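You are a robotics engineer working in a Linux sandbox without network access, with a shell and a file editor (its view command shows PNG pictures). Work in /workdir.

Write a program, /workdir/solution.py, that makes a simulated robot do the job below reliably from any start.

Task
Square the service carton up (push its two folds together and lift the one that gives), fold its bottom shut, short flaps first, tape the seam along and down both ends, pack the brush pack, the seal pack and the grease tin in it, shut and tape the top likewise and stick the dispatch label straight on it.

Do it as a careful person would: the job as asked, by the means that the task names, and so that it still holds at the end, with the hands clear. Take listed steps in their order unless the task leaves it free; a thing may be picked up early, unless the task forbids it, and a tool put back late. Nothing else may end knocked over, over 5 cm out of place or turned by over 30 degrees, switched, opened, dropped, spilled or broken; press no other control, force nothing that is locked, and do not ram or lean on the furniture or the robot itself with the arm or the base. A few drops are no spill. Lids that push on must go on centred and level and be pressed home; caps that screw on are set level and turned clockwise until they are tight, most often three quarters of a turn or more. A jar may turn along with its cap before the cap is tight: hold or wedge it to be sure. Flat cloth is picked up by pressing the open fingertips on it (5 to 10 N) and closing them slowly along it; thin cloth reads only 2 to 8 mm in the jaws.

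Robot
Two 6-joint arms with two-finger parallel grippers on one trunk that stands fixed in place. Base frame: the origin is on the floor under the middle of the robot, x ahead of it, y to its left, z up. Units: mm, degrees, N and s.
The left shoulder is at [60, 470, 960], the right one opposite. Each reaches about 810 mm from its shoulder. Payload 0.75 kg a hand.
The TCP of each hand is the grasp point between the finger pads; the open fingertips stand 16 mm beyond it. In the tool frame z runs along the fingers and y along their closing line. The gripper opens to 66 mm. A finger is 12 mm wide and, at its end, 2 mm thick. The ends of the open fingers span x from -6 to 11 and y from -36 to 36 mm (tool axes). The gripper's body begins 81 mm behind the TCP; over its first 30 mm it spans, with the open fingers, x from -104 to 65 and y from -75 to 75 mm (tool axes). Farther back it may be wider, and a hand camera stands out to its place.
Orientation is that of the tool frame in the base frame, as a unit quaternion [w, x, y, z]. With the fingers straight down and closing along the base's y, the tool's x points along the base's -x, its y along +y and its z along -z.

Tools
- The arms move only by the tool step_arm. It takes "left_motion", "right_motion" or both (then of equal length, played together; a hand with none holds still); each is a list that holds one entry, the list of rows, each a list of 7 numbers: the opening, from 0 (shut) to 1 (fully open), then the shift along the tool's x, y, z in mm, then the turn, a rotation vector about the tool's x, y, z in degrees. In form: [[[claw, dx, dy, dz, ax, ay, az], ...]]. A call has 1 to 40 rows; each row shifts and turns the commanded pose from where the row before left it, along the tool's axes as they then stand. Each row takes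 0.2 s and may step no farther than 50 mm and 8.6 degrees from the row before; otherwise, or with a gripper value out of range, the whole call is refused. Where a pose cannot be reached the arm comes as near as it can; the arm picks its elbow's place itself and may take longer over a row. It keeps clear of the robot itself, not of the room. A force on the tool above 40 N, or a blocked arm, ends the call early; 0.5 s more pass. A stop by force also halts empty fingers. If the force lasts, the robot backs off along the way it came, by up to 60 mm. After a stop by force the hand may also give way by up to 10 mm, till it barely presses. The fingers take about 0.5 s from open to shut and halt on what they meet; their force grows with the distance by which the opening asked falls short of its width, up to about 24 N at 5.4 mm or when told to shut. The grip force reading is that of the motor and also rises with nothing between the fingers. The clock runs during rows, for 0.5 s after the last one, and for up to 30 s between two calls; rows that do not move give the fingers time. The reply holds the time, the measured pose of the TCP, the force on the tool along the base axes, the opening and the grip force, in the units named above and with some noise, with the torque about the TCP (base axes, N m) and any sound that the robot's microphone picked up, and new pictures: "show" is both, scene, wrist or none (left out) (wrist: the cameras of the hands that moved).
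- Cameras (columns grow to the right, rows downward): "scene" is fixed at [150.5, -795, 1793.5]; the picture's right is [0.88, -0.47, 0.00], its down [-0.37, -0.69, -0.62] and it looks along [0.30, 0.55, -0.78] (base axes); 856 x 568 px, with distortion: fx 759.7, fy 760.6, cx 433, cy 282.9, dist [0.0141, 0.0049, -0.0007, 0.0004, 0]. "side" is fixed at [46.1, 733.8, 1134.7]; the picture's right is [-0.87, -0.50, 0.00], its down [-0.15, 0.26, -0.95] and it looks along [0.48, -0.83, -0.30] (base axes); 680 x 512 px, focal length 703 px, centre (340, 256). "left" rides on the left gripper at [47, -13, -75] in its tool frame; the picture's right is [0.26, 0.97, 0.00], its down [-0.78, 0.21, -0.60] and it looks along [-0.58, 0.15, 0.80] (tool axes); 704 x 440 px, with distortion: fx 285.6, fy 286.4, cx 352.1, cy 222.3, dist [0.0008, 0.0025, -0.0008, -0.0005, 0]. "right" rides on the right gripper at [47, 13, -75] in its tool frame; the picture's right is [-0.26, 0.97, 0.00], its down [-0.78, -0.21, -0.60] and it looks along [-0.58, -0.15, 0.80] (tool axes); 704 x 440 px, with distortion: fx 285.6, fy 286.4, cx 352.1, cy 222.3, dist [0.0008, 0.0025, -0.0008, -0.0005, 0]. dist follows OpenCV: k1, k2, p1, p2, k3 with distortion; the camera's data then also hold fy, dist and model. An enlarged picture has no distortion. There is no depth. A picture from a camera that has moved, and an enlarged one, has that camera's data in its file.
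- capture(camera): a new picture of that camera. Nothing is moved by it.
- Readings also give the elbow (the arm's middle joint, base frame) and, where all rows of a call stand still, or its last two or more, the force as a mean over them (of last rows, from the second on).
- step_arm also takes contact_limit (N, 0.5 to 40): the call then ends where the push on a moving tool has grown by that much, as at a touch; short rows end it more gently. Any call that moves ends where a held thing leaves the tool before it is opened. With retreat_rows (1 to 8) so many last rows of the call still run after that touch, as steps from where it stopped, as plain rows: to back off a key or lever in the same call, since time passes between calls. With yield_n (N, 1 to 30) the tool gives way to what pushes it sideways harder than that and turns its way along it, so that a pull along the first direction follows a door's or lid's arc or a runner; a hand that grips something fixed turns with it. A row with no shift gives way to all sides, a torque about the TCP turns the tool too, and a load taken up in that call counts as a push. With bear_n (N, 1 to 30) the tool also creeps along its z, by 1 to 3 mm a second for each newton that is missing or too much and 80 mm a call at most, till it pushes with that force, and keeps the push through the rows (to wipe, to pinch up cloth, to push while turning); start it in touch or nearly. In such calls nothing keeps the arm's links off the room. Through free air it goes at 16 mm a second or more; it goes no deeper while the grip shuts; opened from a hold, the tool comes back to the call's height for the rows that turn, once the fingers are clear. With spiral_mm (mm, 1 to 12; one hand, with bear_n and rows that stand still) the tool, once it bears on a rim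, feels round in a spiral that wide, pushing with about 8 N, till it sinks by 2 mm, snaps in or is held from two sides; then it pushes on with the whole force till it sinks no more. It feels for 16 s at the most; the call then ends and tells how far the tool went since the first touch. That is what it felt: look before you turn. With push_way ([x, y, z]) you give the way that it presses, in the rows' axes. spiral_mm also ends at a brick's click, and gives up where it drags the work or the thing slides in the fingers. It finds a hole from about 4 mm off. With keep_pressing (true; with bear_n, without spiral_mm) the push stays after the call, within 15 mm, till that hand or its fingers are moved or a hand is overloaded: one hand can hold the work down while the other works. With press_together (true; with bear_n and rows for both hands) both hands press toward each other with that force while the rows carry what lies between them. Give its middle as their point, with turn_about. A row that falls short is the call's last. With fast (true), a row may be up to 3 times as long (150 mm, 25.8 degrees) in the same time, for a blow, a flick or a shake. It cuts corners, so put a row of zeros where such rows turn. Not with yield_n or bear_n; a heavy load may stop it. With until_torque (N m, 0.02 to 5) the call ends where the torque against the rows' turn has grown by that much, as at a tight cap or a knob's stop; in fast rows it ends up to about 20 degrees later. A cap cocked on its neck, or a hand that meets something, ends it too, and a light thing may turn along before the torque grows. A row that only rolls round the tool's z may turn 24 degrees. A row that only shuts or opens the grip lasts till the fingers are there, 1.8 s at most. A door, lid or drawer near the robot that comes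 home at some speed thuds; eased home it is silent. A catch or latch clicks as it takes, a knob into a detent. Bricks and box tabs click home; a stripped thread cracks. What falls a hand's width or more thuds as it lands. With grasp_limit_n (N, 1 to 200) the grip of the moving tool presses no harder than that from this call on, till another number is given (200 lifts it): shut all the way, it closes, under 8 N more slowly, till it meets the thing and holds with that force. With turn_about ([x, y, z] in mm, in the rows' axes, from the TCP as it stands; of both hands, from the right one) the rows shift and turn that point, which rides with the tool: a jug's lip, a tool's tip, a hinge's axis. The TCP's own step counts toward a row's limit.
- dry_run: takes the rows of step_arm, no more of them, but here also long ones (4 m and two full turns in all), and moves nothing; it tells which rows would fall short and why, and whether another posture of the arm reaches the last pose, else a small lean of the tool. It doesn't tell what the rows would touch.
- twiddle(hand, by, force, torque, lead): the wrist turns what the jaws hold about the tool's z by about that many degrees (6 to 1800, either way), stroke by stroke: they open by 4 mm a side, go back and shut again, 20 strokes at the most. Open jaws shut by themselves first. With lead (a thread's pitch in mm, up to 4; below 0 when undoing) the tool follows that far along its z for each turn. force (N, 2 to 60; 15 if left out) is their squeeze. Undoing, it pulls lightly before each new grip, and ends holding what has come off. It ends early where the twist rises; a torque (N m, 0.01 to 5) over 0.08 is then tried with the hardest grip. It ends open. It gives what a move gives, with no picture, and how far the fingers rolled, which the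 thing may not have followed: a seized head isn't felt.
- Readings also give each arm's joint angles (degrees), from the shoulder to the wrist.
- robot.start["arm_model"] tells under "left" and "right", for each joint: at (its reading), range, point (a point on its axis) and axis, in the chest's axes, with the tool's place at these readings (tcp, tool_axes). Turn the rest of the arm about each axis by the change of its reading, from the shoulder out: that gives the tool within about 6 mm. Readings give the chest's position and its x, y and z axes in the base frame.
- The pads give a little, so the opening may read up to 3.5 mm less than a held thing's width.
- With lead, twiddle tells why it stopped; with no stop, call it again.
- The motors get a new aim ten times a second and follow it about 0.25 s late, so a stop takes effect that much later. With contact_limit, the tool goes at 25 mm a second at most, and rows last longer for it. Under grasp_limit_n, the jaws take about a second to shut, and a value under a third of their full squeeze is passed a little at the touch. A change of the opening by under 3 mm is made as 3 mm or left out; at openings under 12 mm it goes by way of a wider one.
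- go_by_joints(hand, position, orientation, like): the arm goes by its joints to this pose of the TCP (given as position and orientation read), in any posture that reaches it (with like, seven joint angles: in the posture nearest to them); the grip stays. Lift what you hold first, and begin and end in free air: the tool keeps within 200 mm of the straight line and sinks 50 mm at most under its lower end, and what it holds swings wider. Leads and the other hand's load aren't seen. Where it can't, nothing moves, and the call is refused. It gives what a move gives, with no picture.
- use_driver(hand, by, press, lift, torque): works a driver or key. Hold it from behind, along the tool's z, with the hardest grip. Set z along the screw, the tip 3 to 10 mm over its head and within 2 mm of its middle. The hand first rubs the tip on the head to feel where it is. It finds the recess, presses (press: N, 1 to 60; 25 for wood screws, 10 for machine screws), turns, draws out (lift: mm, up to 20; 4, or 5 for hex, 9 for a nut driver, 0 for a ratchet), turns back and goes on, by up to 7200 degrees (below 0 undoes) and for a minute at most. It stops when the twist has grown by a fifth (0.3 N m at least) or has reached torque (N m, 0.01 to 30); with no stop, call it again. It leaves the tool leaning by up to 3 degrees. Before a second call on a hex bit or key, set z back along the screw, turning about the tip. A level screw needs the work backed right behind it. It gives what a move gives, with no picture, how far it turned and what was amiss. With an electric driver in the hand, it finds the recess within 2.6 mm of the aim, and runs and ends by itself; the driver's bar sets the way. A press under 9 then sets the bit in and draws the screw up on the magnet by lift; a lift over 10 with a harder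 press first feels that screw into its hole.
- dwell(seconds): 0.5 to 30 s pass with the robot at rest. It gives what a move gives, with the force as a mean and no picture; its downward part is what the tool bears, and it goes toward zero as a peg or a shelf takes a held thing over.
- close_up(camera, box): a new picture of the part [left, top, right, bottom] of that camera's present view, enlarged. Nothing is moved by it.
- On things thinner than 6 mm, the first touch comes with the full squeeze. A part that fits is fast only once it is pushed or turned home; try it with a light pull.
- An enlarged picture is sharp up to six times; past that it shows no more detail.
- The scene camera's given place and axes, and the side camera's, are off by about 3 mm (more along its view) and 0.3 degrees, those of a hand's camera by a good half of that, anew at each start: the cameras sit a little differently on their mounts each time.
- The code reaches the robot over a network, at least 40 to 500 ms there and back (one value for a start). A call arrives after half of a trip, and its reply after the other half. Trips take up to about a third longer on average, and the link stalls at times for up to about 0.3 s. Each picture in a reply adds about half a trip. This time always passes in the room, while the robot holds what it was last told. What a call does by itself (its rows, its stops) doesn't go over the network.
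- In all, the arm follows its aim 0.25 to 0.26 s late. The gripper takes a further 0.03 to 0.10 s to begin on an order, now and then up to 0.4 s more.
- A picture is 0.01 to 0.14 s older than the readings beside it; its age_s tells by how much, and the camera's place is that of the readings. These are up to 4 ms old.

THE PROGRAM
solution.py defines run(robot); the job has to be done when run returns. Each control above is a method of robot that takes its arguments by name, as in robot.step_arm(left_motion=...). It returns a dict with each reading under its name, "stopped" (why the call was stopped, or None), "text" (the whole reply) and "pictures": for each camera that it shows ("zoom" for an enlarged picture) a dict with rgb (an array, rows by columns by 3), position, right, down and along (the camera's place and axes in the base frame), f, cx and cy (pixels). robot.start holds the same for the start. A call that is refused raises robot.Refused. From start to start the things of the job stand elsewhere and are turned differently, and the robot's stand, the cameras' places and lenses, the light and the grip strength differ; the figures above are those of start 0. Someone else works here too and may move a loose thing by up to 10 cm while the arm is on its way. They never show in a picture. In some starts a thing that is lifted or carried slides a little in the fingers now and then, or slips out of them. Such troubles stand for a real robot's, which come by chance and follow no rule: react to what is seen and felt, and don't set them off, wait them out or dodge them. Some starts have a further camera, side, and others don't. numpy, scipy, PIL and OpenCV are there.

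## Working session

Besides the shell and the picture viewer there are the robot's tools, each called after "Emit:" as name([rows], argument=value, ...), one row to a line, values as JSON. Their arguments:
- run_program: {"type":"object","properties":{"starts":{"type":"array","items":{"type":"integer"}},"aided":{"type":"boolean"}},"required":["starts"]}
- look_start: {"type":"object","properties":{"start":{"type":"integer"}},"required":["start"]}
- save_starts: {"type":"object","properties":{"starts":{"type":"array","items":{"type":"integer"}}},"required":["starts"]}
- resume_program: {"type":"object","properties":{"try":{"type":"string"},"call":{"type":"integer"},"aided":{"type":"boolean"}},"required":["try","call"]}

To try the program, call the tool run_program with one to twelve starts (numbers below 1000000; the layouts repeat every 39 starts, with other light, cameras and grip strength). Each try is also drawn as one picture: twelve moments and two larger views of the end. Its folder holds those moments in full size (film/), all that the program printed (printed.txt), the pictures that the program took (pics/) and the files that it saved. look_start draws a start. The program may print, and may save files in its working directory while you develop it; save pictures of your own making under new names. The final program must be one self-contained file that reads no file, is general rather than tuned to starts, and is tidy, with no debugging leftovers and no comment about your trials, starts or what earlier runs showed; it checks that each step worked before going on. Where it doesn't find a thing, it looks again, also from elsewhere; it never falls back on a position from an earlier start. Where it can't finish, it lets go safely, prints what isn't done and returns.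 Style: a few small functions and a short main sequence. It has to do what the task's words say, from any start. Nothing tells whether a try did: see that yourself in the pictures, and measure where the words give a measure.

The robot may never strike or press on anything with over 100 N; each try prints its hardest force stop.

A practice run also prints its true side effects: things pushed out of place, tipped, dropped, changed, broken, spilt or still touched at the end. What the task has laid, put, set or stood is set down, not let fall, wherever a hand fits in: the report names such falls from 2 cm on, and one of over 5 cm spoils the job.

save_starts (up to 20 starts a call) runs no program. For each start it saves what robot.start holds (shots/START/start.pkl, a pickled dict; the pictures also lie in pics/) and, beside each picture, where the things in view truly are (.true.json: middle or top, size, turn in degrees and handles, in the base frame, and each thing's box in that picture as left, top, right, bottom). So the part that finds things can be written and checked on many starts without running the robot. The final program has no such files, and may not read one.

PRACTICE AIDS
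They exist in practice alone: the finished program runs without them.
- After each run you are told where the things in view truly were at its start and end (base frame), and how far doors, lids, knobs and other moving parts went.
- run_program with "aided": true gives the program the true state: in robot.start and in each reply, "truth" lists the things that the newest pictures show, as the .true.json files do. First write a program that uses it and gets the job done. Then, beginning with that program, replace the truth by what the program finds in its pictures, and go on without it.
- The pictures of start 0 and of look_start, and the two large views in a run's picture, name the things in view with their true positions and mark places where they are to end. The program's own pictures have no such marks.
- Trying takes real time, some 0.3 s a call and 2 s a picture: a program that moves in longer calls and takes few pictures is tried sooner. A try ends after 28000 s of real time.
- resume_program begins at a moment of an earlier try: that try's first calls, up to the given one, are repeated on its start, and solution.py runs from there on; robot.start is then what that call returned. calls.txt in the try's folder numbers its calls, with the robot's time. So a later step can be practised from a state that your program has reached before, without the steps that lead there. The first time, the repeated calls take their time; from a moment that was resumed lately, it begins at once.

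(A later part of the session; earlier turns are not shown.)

```bash
cd /workdir && ls && wc -l src/*.py && mkdir -p bak_0620 && cp src/*.py bak_0620/
```

```text
__pycache__
bak
bak_0135
bak_0300
bak_0510
cfg.txt
d.sh
dev
g.sh
l.sh
ls_true.py
m.sh
mk.sh
pics
r.sh
runs
s.sh
shots
solution.py
src
start0
  136 src/a_kin.py
   88 src/b_cam.py
   92 src/c_fit.py
  248 src/d_rig.py
  127 src/e_things.py
  122 src/f_survey.py
  103 src/g_carton.py
   74 src/h_site.py
  108 src/i_packs.py
  212 src/j_square.py
  104 src/k_close.py
  145 src/k_tape.py
   56 src/l_turn.py
   73 src/m_fill.py
   69 src/n_label.py
   52 src/y_main.py
   11 src/z_run.py
 1820 total
```

```bash
cd /workdir && cat src/j_square.py
```

```text
# ---------------------------------------------------------------- squaring up

class Folds:
    """Poses of the two shut hands at the folds of the flat carton; s runs from the left fold to the right one."""

    def __init__(self, pose, offset=0, tilt=0, lean=0, camera=1, right_tilt=0, flip=False):
        self.u = az(wrap(pose[2] + 90, 180) - 90)
        self.n = np.cross(Z, self.u)
        self.fold = V(*pose[:2], TABLE) - 185 * self.u
        self.origin, self.length = self.fold + offset * self.n, 370
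        self.tilt, self.lean, self.camera, self.right_tilt, self.flip = tilt, lean, camera, right_tilt, flip

    def left(self, s, z, more=0):
        R = rot(self.n * -(self.tilt + more)) @ rot(self.u * self.lean) @ tool(-Z, x=self.camera * self.n)
        return tip(self.origin + s * self.u + (z + 1 + 8 * cs(self.lean)[1]) * Z, R)

    def stop(self, z, k, away=0):
        """The left hand as it leans away from the rising wall and still keeps the carton from sliding."""
        return self.left(-away, z + 11 * k + away, 6 + k * (43 - self.tilt))

    def right(self, s, z, tilt=None, y=0):
        R = rot(self.n * (self.right_tilt if tilt is None else tilt)) @ tool(-Z, x=-self.n)
        return tip(self.origin + s * self.u + (z + 1) * Z, R, y)

    def corner(self, angle, ds, dz, tilt, y=0):
        """The right hand at the fold that rises, with the short walls at that angle."""
        c, s = cs(angle)
        return self.right(self.length - 150 + 150 * c + 3 * s + ds, 150 * s + dz, tilt, y)

    def tube(self):
        """Where the squared tube will lie."""
        return V(*(self.fold + 110 * self.u)[:2], bearing(self.u), 82)


def squaring_way(rig, bench, pose, margin):
    """The plainest way to take the flat carton at this pose, as (cost, how, points that the hands take up)."""
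    ways = itertools.product((-25, 0, 28), (33, 40), (0, 15, 30), (-1, 1), (33, 22), (False, True))
    if not any(rig.right.reaches(*pinch(Folds(pose).tube(), turn, 0, 45), False, 25) for turn in (25, 0, -25, -45)):
        return None
    for how in sorted(ways, key=lambda w: w[2] + w[1] - w[4] + 3 * w[5]):
        folds = Folds(pose, *how)
        left, right = folds.left(-14, 0, 5), folds.right(384, 5)
        way = [folds.left(*goal) for goal in ((-14, 40), (-14, 0), (15, 0), (0, 0, 6))] + [folds.stop(0, 1), folds.stop(0, 1, 45)]
        if rig.right.reaches(*right, margin=margin / 2) and rig.left.ease_along(way, folds.flip) > margin / 2:
            wall = np.linspace(-125 * folds.n, 125 * folds.n, 11) + folds.fold - 25 * folds.u + 75 * Z
            hands = np.r_[hand_points(*left), hand_points(*right), hand_points(*way[-2]), hand_points(*way[-1]), wall]
            if (bench.gap(hands) > margin and min(left[0][0], right[0][0]) > bench.edge + 15 + margin
                    and hands[:, 2].min() > TABLE - 3 and rig.right.reaches(*folds.corner(120, -26, 0, 33, 17), margin=margin / 4)):
                return 2 * (how[2] + how[1] - how[4]), how, hands
    return None


def squaring_plan(rig, bench):
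    """Where to slide the flat carton, how to take it there, and the points that all this sweeps."""
    flat = bench.at[FLAT]
    way = squaring_way(rig, bench, flat, 7)
    if way:
        return flat, *way[1:]
    turns = {0, *(round(wrap(heading - flat[2], 180)) for heading in (-95, -82, -70))}
    steps, best = np.arange(-220, 141, 20), (np.inf,)
    shifts = sorted((np.hypot(x, y) + 4 * abs(a), x, y, a) for x in steps for y in steps for a in turns)
    room = min(10, bench.gap(patch(flat, 370, 250)) - 3)
    for margin in (18, 12):
        for cost, *shift in shifts:
            pose = flat + shift
            if cost < best[0] and pose[0] > bench.edge + 65:
                swept = np.concatenate([patch(flat + k * V(*shift), 370, 250) for k in (.3, .65, 1)])
                way = bench.gap(swept) > room and squaring_way(rig, bench, pose, margin)
                if way and cost + way[0] < best[0]:
                    best = cost + way[0], pose, way[1], np.r_[way[2], swept]
        if len(best) > 1:
            return best[1:]
    raise Failed("there is no room to square the carton up")


def slide(rig, start, goal):
    """Drag the flat carton with the open right hand pressed on it."""
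    def pose(k, force=0):
        folds = Folds(start + k * (goal - start))
        return *tip(folds.fold + 195 * folds.u + top * Z, tool(-Z, x=-folds.n)), -force * Z

    rig.park(rig.left)
    rig.right.opening, top = 66, 7
    p, R, _ = pose(0)
    rig.hover(rig.right, p + 40 * Z, R)
    top += rig.touch(rig.right, p, R)
    rig.go(40, touching=True, right=pose(0, 20))
    rig.go(60, 15, right=[pose(k, 20) for k in (.25, .5, .75, 1)])
    p, R, _ = pose(1)
    rig.go(60, right=[(p, R), (p + 40 * Z, R)])


def make_room(rig, bench, site):
    """Shift packs and slide the flat carton till both hands can get at its folds; tells how they can."""
    for _ in range(6):
        start = bench.locate(rig, FLAT, rig.left, rig.right)
        goal, how, points = squaring_plan(rig, bench)
        points = np.r_[points, patch(site, 290, 230)]
        if bench.in_the_way(points, 14):
            clear_away(rig, bench, points, 14)
        elif goal is start:
            return Folds(goal, *how)
        if goal is not start:
            slide(rig, start, goal)
            bench.at[FLAT] = goal
    raise Failed("the flat carton does not get to where it can be squared")


def push_folds(rig, bench, folds):
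    """Push the two folds together and lift the right one till the short walls stand at 75 degrees."""
    u, left, right = folds.u, rig.left, rig.right
    left.opening = right.opening = 0
    rig.hover(left, *folds.left(-14, 40), folds.flip)
    rig.hover(right, *folds.right(384, 40))
    bench.confirm(rig, FLAT, right)
    zl = rig.touch(left, *folds.left(-14, 0)) - 1
    zr = rig.touch(right, *folds.right(384, 0))
    rig.go(40, left=folds.left(-14, zl), right=folds.right(384, zr + 8))
    rig.go(25, left=folds.left(0, zl), right=folds.right(380, zr + 8))
    if not rig.move(15, contact_limit=9, right=folds.right(345, zr + 8)):
        raise Failed("the hands have missed the carton's folds")
    folds.length = 370 + (right.p - folds.right(370, zr + 8)[0]) @ u
    rig.go(25, touching=True, left=(*folds.left(0, zl), 18 * u), right=(*folds.right(folds.length, zr + 8), -18 * u))
    arc = [(8, 22, 33), (20, 13, 30), (30, 9, 25), (45, 7, 20), (60, 7, 12), (75, 7, 5)]
    rig.go(35, left=[(*folds.left(0, zl, a / 12), f * u) for a, f, _ in arc],
           right=[(*folds.corner(a, 0, zr + 5, min(t, folds.right_tilt)), -f * rot(folds.n * -a * .4) @ u) for a, f, t in arc])
    return zl, zr


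def overbend(rig, folds, zl, zr):
    """Take the raised corner in the fork of the right hand and bend the walls past square, so that they stay so."""
    def fork(angle, ds, dz, k=1):
        return *folds.corner(angle, ds, zr + 5 + dz, 5 + 28 * k, 15 * k + 2), 0 * Z, 30 * k

    rig.go(25, 15, right=[fork(75, -2, -4, k / 4) for k in (1, 2, 3, 4)])
    rig.go(25, touching=True, left=[folds.stop(zl, k) for k in (.4, .8, 1, 1)],
           right=[fork(75, -2, 6), fork(75, -26, 6), fork(75, -26, -3), fork(82, -26, -4)])
    rig.go(100, left=folds.stop(zl, 1, 45))
    rig.rise(rig.left)
    rig.go(45, touching=True, right=[fork(a, -26, -5) for a in (94, 105)])
    rig.move(25, touching=True, contact_limit=16, right=[fork(a, -26, -4) for a in (115, 124)])
    rig.call("dwell", seconds=30)
    rig.go(45, touching=True, right=[fork(a, -26, -2) for a in (112, 100, 88)] + [fork(88, -26, 45)])


def look_at_tube(rig, bench):
    """Measure the lying tube anew; tells whether it is there, and open."""
    views = views_of(rig, (rig.left, rig.right), V(*bench.tube[:2], TABLE + 100), 480)
    tube, share = search(views, lying, bench.tube, (12, 12, 4, 8))
    if share > .6 and tube[3] > 65:
        bench.tube = tube
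    return bench.tube is tube


def square_up(rig, bench):
    """Open the flat carton into a tube."""
    if bench.tube is None or not look_at_tube(rig, bench):
        folds = make_room(rig, bench, choose_site(rig, bench, ON_FLAPS))
        heights = push_folds(rig, bench, folds)
        bench.tube = folds.tube()
        overbend(rig, folds, *heights)
        if not look_at_tube(rig, bench):
            raise Failed("the carton has not opened up")
    del bench.at[FLAT]


def pinch(tube, turn, up=21, back=0):
    """The right hand at the upper bottom flap of the lying tube, which it bends up a little."""
    u, (c, s) = az(tube[2]), cs(tube[3])
    n = np.cross(Z, u)
    p = V(*tube[:2], TABLE) + 147 * c * u + (147 * s + 1.5 + up) * Z - (101 + back) * n
    return p, rot(u * -25) @ tool(rot(Z * turn) @ n, x=u)


def standing_up(tube, turn, site):
    """Poses of the hand that lift the tube, tip it upright, turn it above everything, and set it down at the site."""
    def hand(k, place, yaw=0):
        M = rot(Z * yaw) @ rot(u * -90 * k)
        return place + M @ (p + k * (straight - p) - middle), M @ rot(u * 25 * k) @ R

    u, (c, s), (p, R), straight = az(tube[2]), cs(tube[3]), pinch(tube, turn), pinch(tube, turn, 0, 5)[0]
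    middle, goal, yaw = V(*tube[:2], TABLE + 75 * s) + 73.5 * c * u, V(*site[:2], TABLE + 126), wrap(site[2] - tube[2])
    via, way = V(365, min(tube[1], site[1]) - 20, goal[2]), []
    for k in np.linspace(0, 1, 10):
        c, s = cs(90 * k)
        way.append(hand(k, V(*(middle + (via - middle) * k * k)[:2], TABLE + 126 * s + 75 * c + 85 * k)))
    way += [hand(1, via + (goal - via) * k * k + 85 * Z, yaw * k) for k in np.linspace(0, 1, 9)[1:]]
    return way + [hand(1, goal + 35 * Z, yaw), hand(1, goal, yaw)]


def stand_up(rig, bench):
    """Lift the tube by a bottom flap and stand it on its top flaps where the arms have most room."""
    if bench.box:
        return
    tube, site, right = bench.tube, choose_site(rig, bench, ON_FLAPS) - 8 * X, rig.right
    ways = {turn: [pinch(tube, turn, 0, 45), pinch(tube, turn, 0, 5), *standing_up(tube, turn, site)] for turn in range(25, -51, -5)}
    way = max(ways.values(), key=lambda way: min(right.ease_along(way, False), 18))
    rig.park(rig.left)
    right.opening = 40
    rig.hover(right, *way[0], False)
    rig.go(60, right=way[1:3])
    rig.grip(right, 0)
    if not 1 < right.width < 8:
        raise Failed("the tube's flap is not in the hand")
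    rig.go(100, 30, right=way[3:-1])
    bench.box = Box(site, ON_FLAPS, tube[3] - 3)
    rig.move(30, contact_limit=12, right=way[-1])
    rig.grip(right, 26)
    rig.go(right=(right.p + 60 * Z, right.R))
    look_at_box(rig, bench, rig.left, right)
```

```bash
cd /workdir && cat src/d_rig.py src/y_main.py src/z_run.py
```

```text
# ---------------------------------------------------------------- the robot

OTHER = {"left": "right", "right": "left"}
DOWN = tool(-Z, x=-X)
PARK = V(-75, -25, 115, 0, 80, 0)
HOVER = 1050        # a hand at this height passes over everything


class Arm:
    """What is known of one arm. Poses are true ones: its errors are taken out on the way to the robot."""

    def __init__(self, side):
        self.side, self.error, self.opening = side, np.zeros(9), 66
        self.lag, self.push = np.zeros(6), np.zeros(3)
        self.taken_at = None        # the joint angles with which it took what it holds

    def read(self, reply):
        w, *xyz = reply[self.side + "_orientation"]
        self.reading = ik_near(self.side, V(*reply[self.side + "_position"]), Rotation.from_quat([*xyz, w]).as_matrix(),
                               np.delete(reply[self.side + "_joint angles"], 2))
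        self.width = reply[self.side + "_width"]
        self.p, self.R = self.place(self.reading + self.error[:6])

    def place(self, q):
        p, R = fk(self.side, q)
        return p + self.error[6:], R

    def solve(self, p, R, flip=None):
        """Joint angles for a pose; unless flip is given, in the wrist's plain posture if that has room."""
        q = ik(self.side, p - self.error[6:], R, flip)
        if flip is None and (abs(q[3]) > 130 or abs(q[5]) > 167):
            return max(q, self.solve(p, R, True), key=lambda q: -np.abs(q[3::2]).max())
        return q

    def spare(self, p, R):
        """By how many millimetres the arm could stretch beyond this pose."""
        return 602.5 - norm(p - self.error[6:] - 200 * R[:, 2] - SHOULDER[self.side])

    def reaches(self, p, R, flip=None, margin=4):
        wrist = (p - 200 * R[:, 2] - SHOULDER[self.side])[:2]
        return ease(self.solve(p, R, flip)) > margin and norm(wrist) > 200

    def ease_along(self, poses, flip):
        """The least ease of the joints on the way through these poses."""
        joints = [self.solve(*poses[0][:2], flip)]
        for p, R, *_ in poses[1:]:
            joints.append(ik_near(self.side, p - self.error[6:], R, joints[-1]))
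        return min(map(ease, joints))

    def bring(self, q, goal, point=0 * Z):
        """Joint angles with the wrist's ones as in q that have a point of the hand at the goal, or as near as may be."""
        q = q.copy()
        for _ in range(6):
            axes, points, p, R = chain(self.side, q)
            p = p + R @ point
            step = np.linalg.solve(np.cross(axes, p - points)[:3].T, goal - self.error[6:] - p)
            q[:3] += np.clip(np.degrees(step), -8, 8)
            q[2] = max(q[2], 24)
        return q

    def ascent(self, q, height):
        """Joint angles that take the hand up from q, unturned unless the wrist would get into trouble."""
        (p, R), joints = self.place(q), [q]
        while p[2] < height - 1:
            p, last = V(*p[:2], min(p[2] + 15, height)), joints[-1]
            while ik(self.side, p - self.error[6:], R)[2] < min(30, last[2]):
                p = p + 2 * unit((SHOULDER[self.side] - p + 200 * R[:, 2]) * V(1, 1, 0))
            q = ik_near(self.side, p - self.error[6:], R, last)
            if ease(q) < min(ease(last), 7) or np.abs(q - last).max() > 10 or q[4] * last[4] < 0:
                q = self.bring(last, p)
                R = self.place(q)[1]
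            joints.append(q)
        return joints

    def anchor(self):
        """Take the place where the arm has got to as the one it was sent to."""
        self.q = self.reading + self.error[:6]
        self.sent = self.command()

    def command(self):
        """Pose to ask for, so that the soft, rubbing joints reach q and press with the push."""
        axes, points, p, _ = chain(self.side, self.q)
        give = np.degrees(np.cross(axes, p - points) @ self.push / 1000 / STIFFNESS)
        return fk(self.side, self.q - self.error[:6] + self.lag + give)

    def row(self, p, R, push):
        short = max(0, -self.spare(p, R))
        q = ik_near(self.side, p - self.error[6:] + short * unit(SHOULDER[self.side] - p + 200 * R[:, 2]), R, self.q)
        if short > 25 or slack(q) < -6 or np.abs(q - self.q).max() > 40:
            raise Failed(f"the {self.side} arm cannot reach {p.round()}")
        self.lag = np.clip(self.lag + (q - self.q) * FRICTION / .12, -FRICTION, FRICTION)
        self.q, self.push = q, push
        (p0, R0), (p1, R1) = self.sent, self.command()
        shift, turn = R0.T @ (p1 - p0), rotvec(R0.T @ R1)
        shift, turn = shift * min(1, 49.5 / (norm(shift) + 1e-9)), turn * min(1, 8.5 / (norm(turn) + 1e-9))
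        self.sent = p0 + R0 @ shift, R0 @ rot(turn)
        return [float(v) for v in (min(self.opening / 66, 1), *shift, *turn)]


class Rig:
    """The two arms and their cameras."""

    def __init__(self, robot):
        self.robot, self.heard = robot, ""
        self.errors = {"left": np.zeros(15), "right": np.zeros(15), "scene": np.zeros(6)}
        self.arms = {side: Arm(side) for side in SHOULDER}
        self.left, self.right = self.arms["left"], self.arms["right"]
        self.scene = View("scene", robot.capture(camera="scene")["pictures"]["scene"])
        self.reply = robot.start
        self.set_errors(self.errors)

    def set_errors(self, errors):
        self.errors = errors
        self.scene.correct(errors)
        for side, arm in self.arms.items():
            arm.error = errors[side][6:]
            arm.read(self.reply)
            arm.anchor()

    def call(self, name, **arguments):
        try:
            self.reply = getattr(self.robot, name)(**arguments)
        except self.robot.Refused as refusal:
            raise Failed(f"a move was refused: {refusal}")
        self.heard += "".join(line for line in self.reply["text"].splitlines() if "heard" in line)
        for arm in self.arms.values():
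            arm.read(self.reply)
        return self.reply["stopped"] or ("out of reach" if "out of reach" in self.reply["text"] else None)

    def move(self, speed=150, turn=40, touching=False, left=None, right=None, **options):
        """Go through goals (p, R, push in N, opening in mm; the last two may be left out), both hands in step.

        Tells why it stopped early, if it did."""
        paths = {arm: path if isinstance(path, list) else [path]
                 for arm, path in ((self.left, left), (self.right, right)) if path is not None}
        rows = {arm: [] for arm in paths}
        for arm in paths:
            if not touching and not arm.push.any():
                arm.anchor()
        for goals in zip(*paths.values()):
            legs = []
            for arm, (p, R, *rest) in zip(paths, goals):
                p0, R0 = arm.place(arm.q)
                push, arm.opening = rest + [0 * Z, arm.opening][len(rest):]
                legs.append((arm, p0, p - p0, R0, rotvec(R0.T @ R), arm.push, push - arm.push))
            n = int(max(max(norm(dp) / min(speed / 5, 28), norm(dr) / min(turn / 5, 6), norm(df) / 4)
                        for _, _, dp, _, dr, _, df in legs)) + 1
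            for k in np.arange(1, n + 1) / n:
                for arm, p0, dp, R0, dr, f0, df in legs:
                    rows[arm].append(arm.row(p0 + k * dp, R0 @ rot(k * dr), f0 + k * df))
        for i in range(0, len(rows[arm]), 40):
            stopped = self.call("step_arm", **{a.side + "_motion": [r[i:i + 40]] for a, r in rows.items()}, **options)
            if stopped:
                for arm in paths:
                    arm.lag, arm.push = np.zeros(6), np.zeros(3)
                    arm.anchor()
                return stopped

    def go(self, *arguments, **options):
        """A move that has to run to its end."""
        stopped = self.move(*arguments, **options)
        if stopped:
            raise Failed(f"a move was stopped: {stopped}")

    def grip(self, arm, width, force=200):
        arm.opening = width
        self.call("step_arm", **{arm.side + "_motion": [[[width / 66, 0, 0, 0, 0, 0, 0]] * 5]}, grasp_limit_n=force)

    def release(self, arm, by):
        arm.taken_at = None
        self.grip(arm, min(66, arm.width + by))

    def trace(self, arm, joints, speed=150):
        self.go(speed, **{arm.side: [arm.place(q) for q in joints]})

    def follow(self, arm, joints, speed=250):
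        """Go through joint angles; where the wrist passes its straight posture, it has to hop by its joints."""
        bent = [q for q in joints if abs(q[4]) > 7 or q is joints[-1]]
        before = [q for q in bent if q[4] * arm.q[4] > 0]
        if before:
            self.trace(arm, before, speed)
        if len(before) < len(bent):
            q = bent[len(before)] - arm.error[:6]
            p, R = fk(arm.side, q)
            self.call("go_by_joints", hand=arm.side, position=p.tolist(), like=np.insert(q, 2, 0).tolist(),
                      orientation=np.roll(Rotation.from_matrix(R).as_quat(), 1).tolist())
            arm.lag = np.zeros(6)
            self.trace(arm, bent[len(before):], speed)

    def swing(self, arm, goal, speed=250):
        """Go to these joint angles by the shortest way, with the hand held up on the way."""
        start, climb, joints = arm.reading + arm.error[:6], arm.place(goal)[0][2] - arm.p[2], []
        for k in np.linspace(0, 1, int(np.abs(goal - start).max() / 3) + 2)[1:]:
            q = start + k * (goal - start)
            while arm.place(q)[0][2] < arm.p[2] + k * climb - 1:
                q[1] -= .2
            joints.append(q)
        self.follow(arm, joints, speed)

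    def park(self, *arms):
        for arm in arms:
            if np.abs(arm.q - PARK).max() > 5:
                self.rise(arm)
                self.swing(arm, PARK)

    def rise(self, arm, height=HOVER, speed=150):
        if arm.p[2] < height - 10:
            self.trace(arm, arm.ascent(arm.reading + arm.error[:6], height)[1:], speed)

    def hover(self, arm, p, R, flip=None, height=HOVER):
        """Take the hand up, over, and down to a pose in the open."""
        self.rise(arm, height)
        way = arm.ascent(arm.solve(p, R, flip), height)[::-1]
        self.swing(arm, way[0])
        self.trace(arm, way)
        if norm(arm.p - p) > 5:
            self.go(**{arm.side: (p, R)})

    def touch(self, arm, p, R, depth=14):
        """Go down through a pose till the hand meets something; tells how far above the pose that was."""
        self.go(**{arm.side: (p + 14 * Z, R)}, speed=80)
        if not self.move(25, contact_limit=10, **{arm.side: (p - depth * Z, R)}):
            raise Failed(f"the {arm.side} hand touched nothing")
        return arm.p[2] - p[2]

    def view(self, arm):
        """A picture from the hand's camera."""
        self.call("dwell", seconds=.5)
        picture = self.robot.capture(camera=arm.side)["pictures"][arm.side]
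        return View(arm.side, picture, arm.reading).correct(self.errors)

    def overview(self, centre=None, size=500):
        """A picture from the fixed camera, enlarged about a point if one is given."""
        if centre is None:
            return View("scene", self.robot.capture(camera="scene")["pictures"]["scene"]).correct(self.errors)
        frame = V(*self.scene.rgb.shape[1::-1])
        half = frame * min(.5, size * self.scene.K[0, 0] / norm(centre - self.scene.p) / frame[1] / 2)
        middle = np.clip(self.scene.project(centre), half, frame - half)
        box = [int(v) for v in (*(middle - half), *(middle + half))]
        return View("scene", self.robot.close_up(camera="scene", box=box)["pictures"]["zoom"]).correct(self.errors)


def eye(place, target, roll=0):
    """Hand pose that has its camera at that place, with the target in view beyond the fingers."""
    R = tool(target - place, x=-X) @ rot(Z * roll) @ rot(Y * 25)
    return place - R @ V(47, 0, -75), R


# ---------------------------------------------------------------- the job

def back_off(rig, arm):
    if arm.taken_at is not None and arm.width > 15:
        put_back(rig, arm)
    else:
        rig.release(arm, 15)
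        rig.move(40, **{arm.side: (arm.p - 12 * arm.R[:, 2] + 8 * Z, arm.R)})


def let_go(rig):
    """Put back what the hands hold, ease their grip and take them up, clear of everything."""
    for arm, step in itertools.product((rig.right, rig.left), (back_off, Rig.rise)):
        arm.push = 0 * Z
        arm.anchor()
        try:
            step(rig, arm)
        except Failed as trouble:
            print(f"{trouble} while letting go")


def attempt(rig, bench, step, *arguments):
    """Do a step; if it fails, let go, look at the carton, and begin it again."""
    for _ in range(2):
        try:
            return step(rig, bench, *arguments)
        except Failed as trouble:
            print(f"{trouble}; trying again")
            let_go(rig)
            if bench.box:
                look_at_box(rig, bench, rig.left, rig.right)
            elif FLAT not in bench.at:
                look_at_tube(rig, bench)
    return step(rig, bench, *arguments)


JOB = [("squaring the carton up", square_up),
       ("standing it up", stand_up),
       ("folding the bottom's short flaps", fold_shorts),
       ("folding the bottom's long flaps", fold_longs),
       ("taping the bottom", tape_seam),
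       ("turning the carton over", turn_over),
       ("opening the top wide", spread_longs),
       ("packing the brush pack", pack, BRUSH),
       ("packing the seal pack", pack, SEAL),
       ("packing the grease tin", pack, TIN),
       ("folding the top's short flaps", fold_shorts),
       ("folding the top's long flaps", fold_longs),
       ("taping the top", tape_seam),
       ("sticking the label on", stick_label)]


def run(robot):
    rig, to_do = Rig(robot), list(JOB)
    try:
        bench = survey(rig)
        while to_do:
            attempt(rig, bench, *to_do[0][1:])
            to_do.pop(0)
        print("The carton is packed, taped and labelled.")
    except Failed as trouble:
        let_go(rig)
        print(f"Stopped: {trouble}. Not done: {', '.join(step[0] for step in to_do)}.")
```

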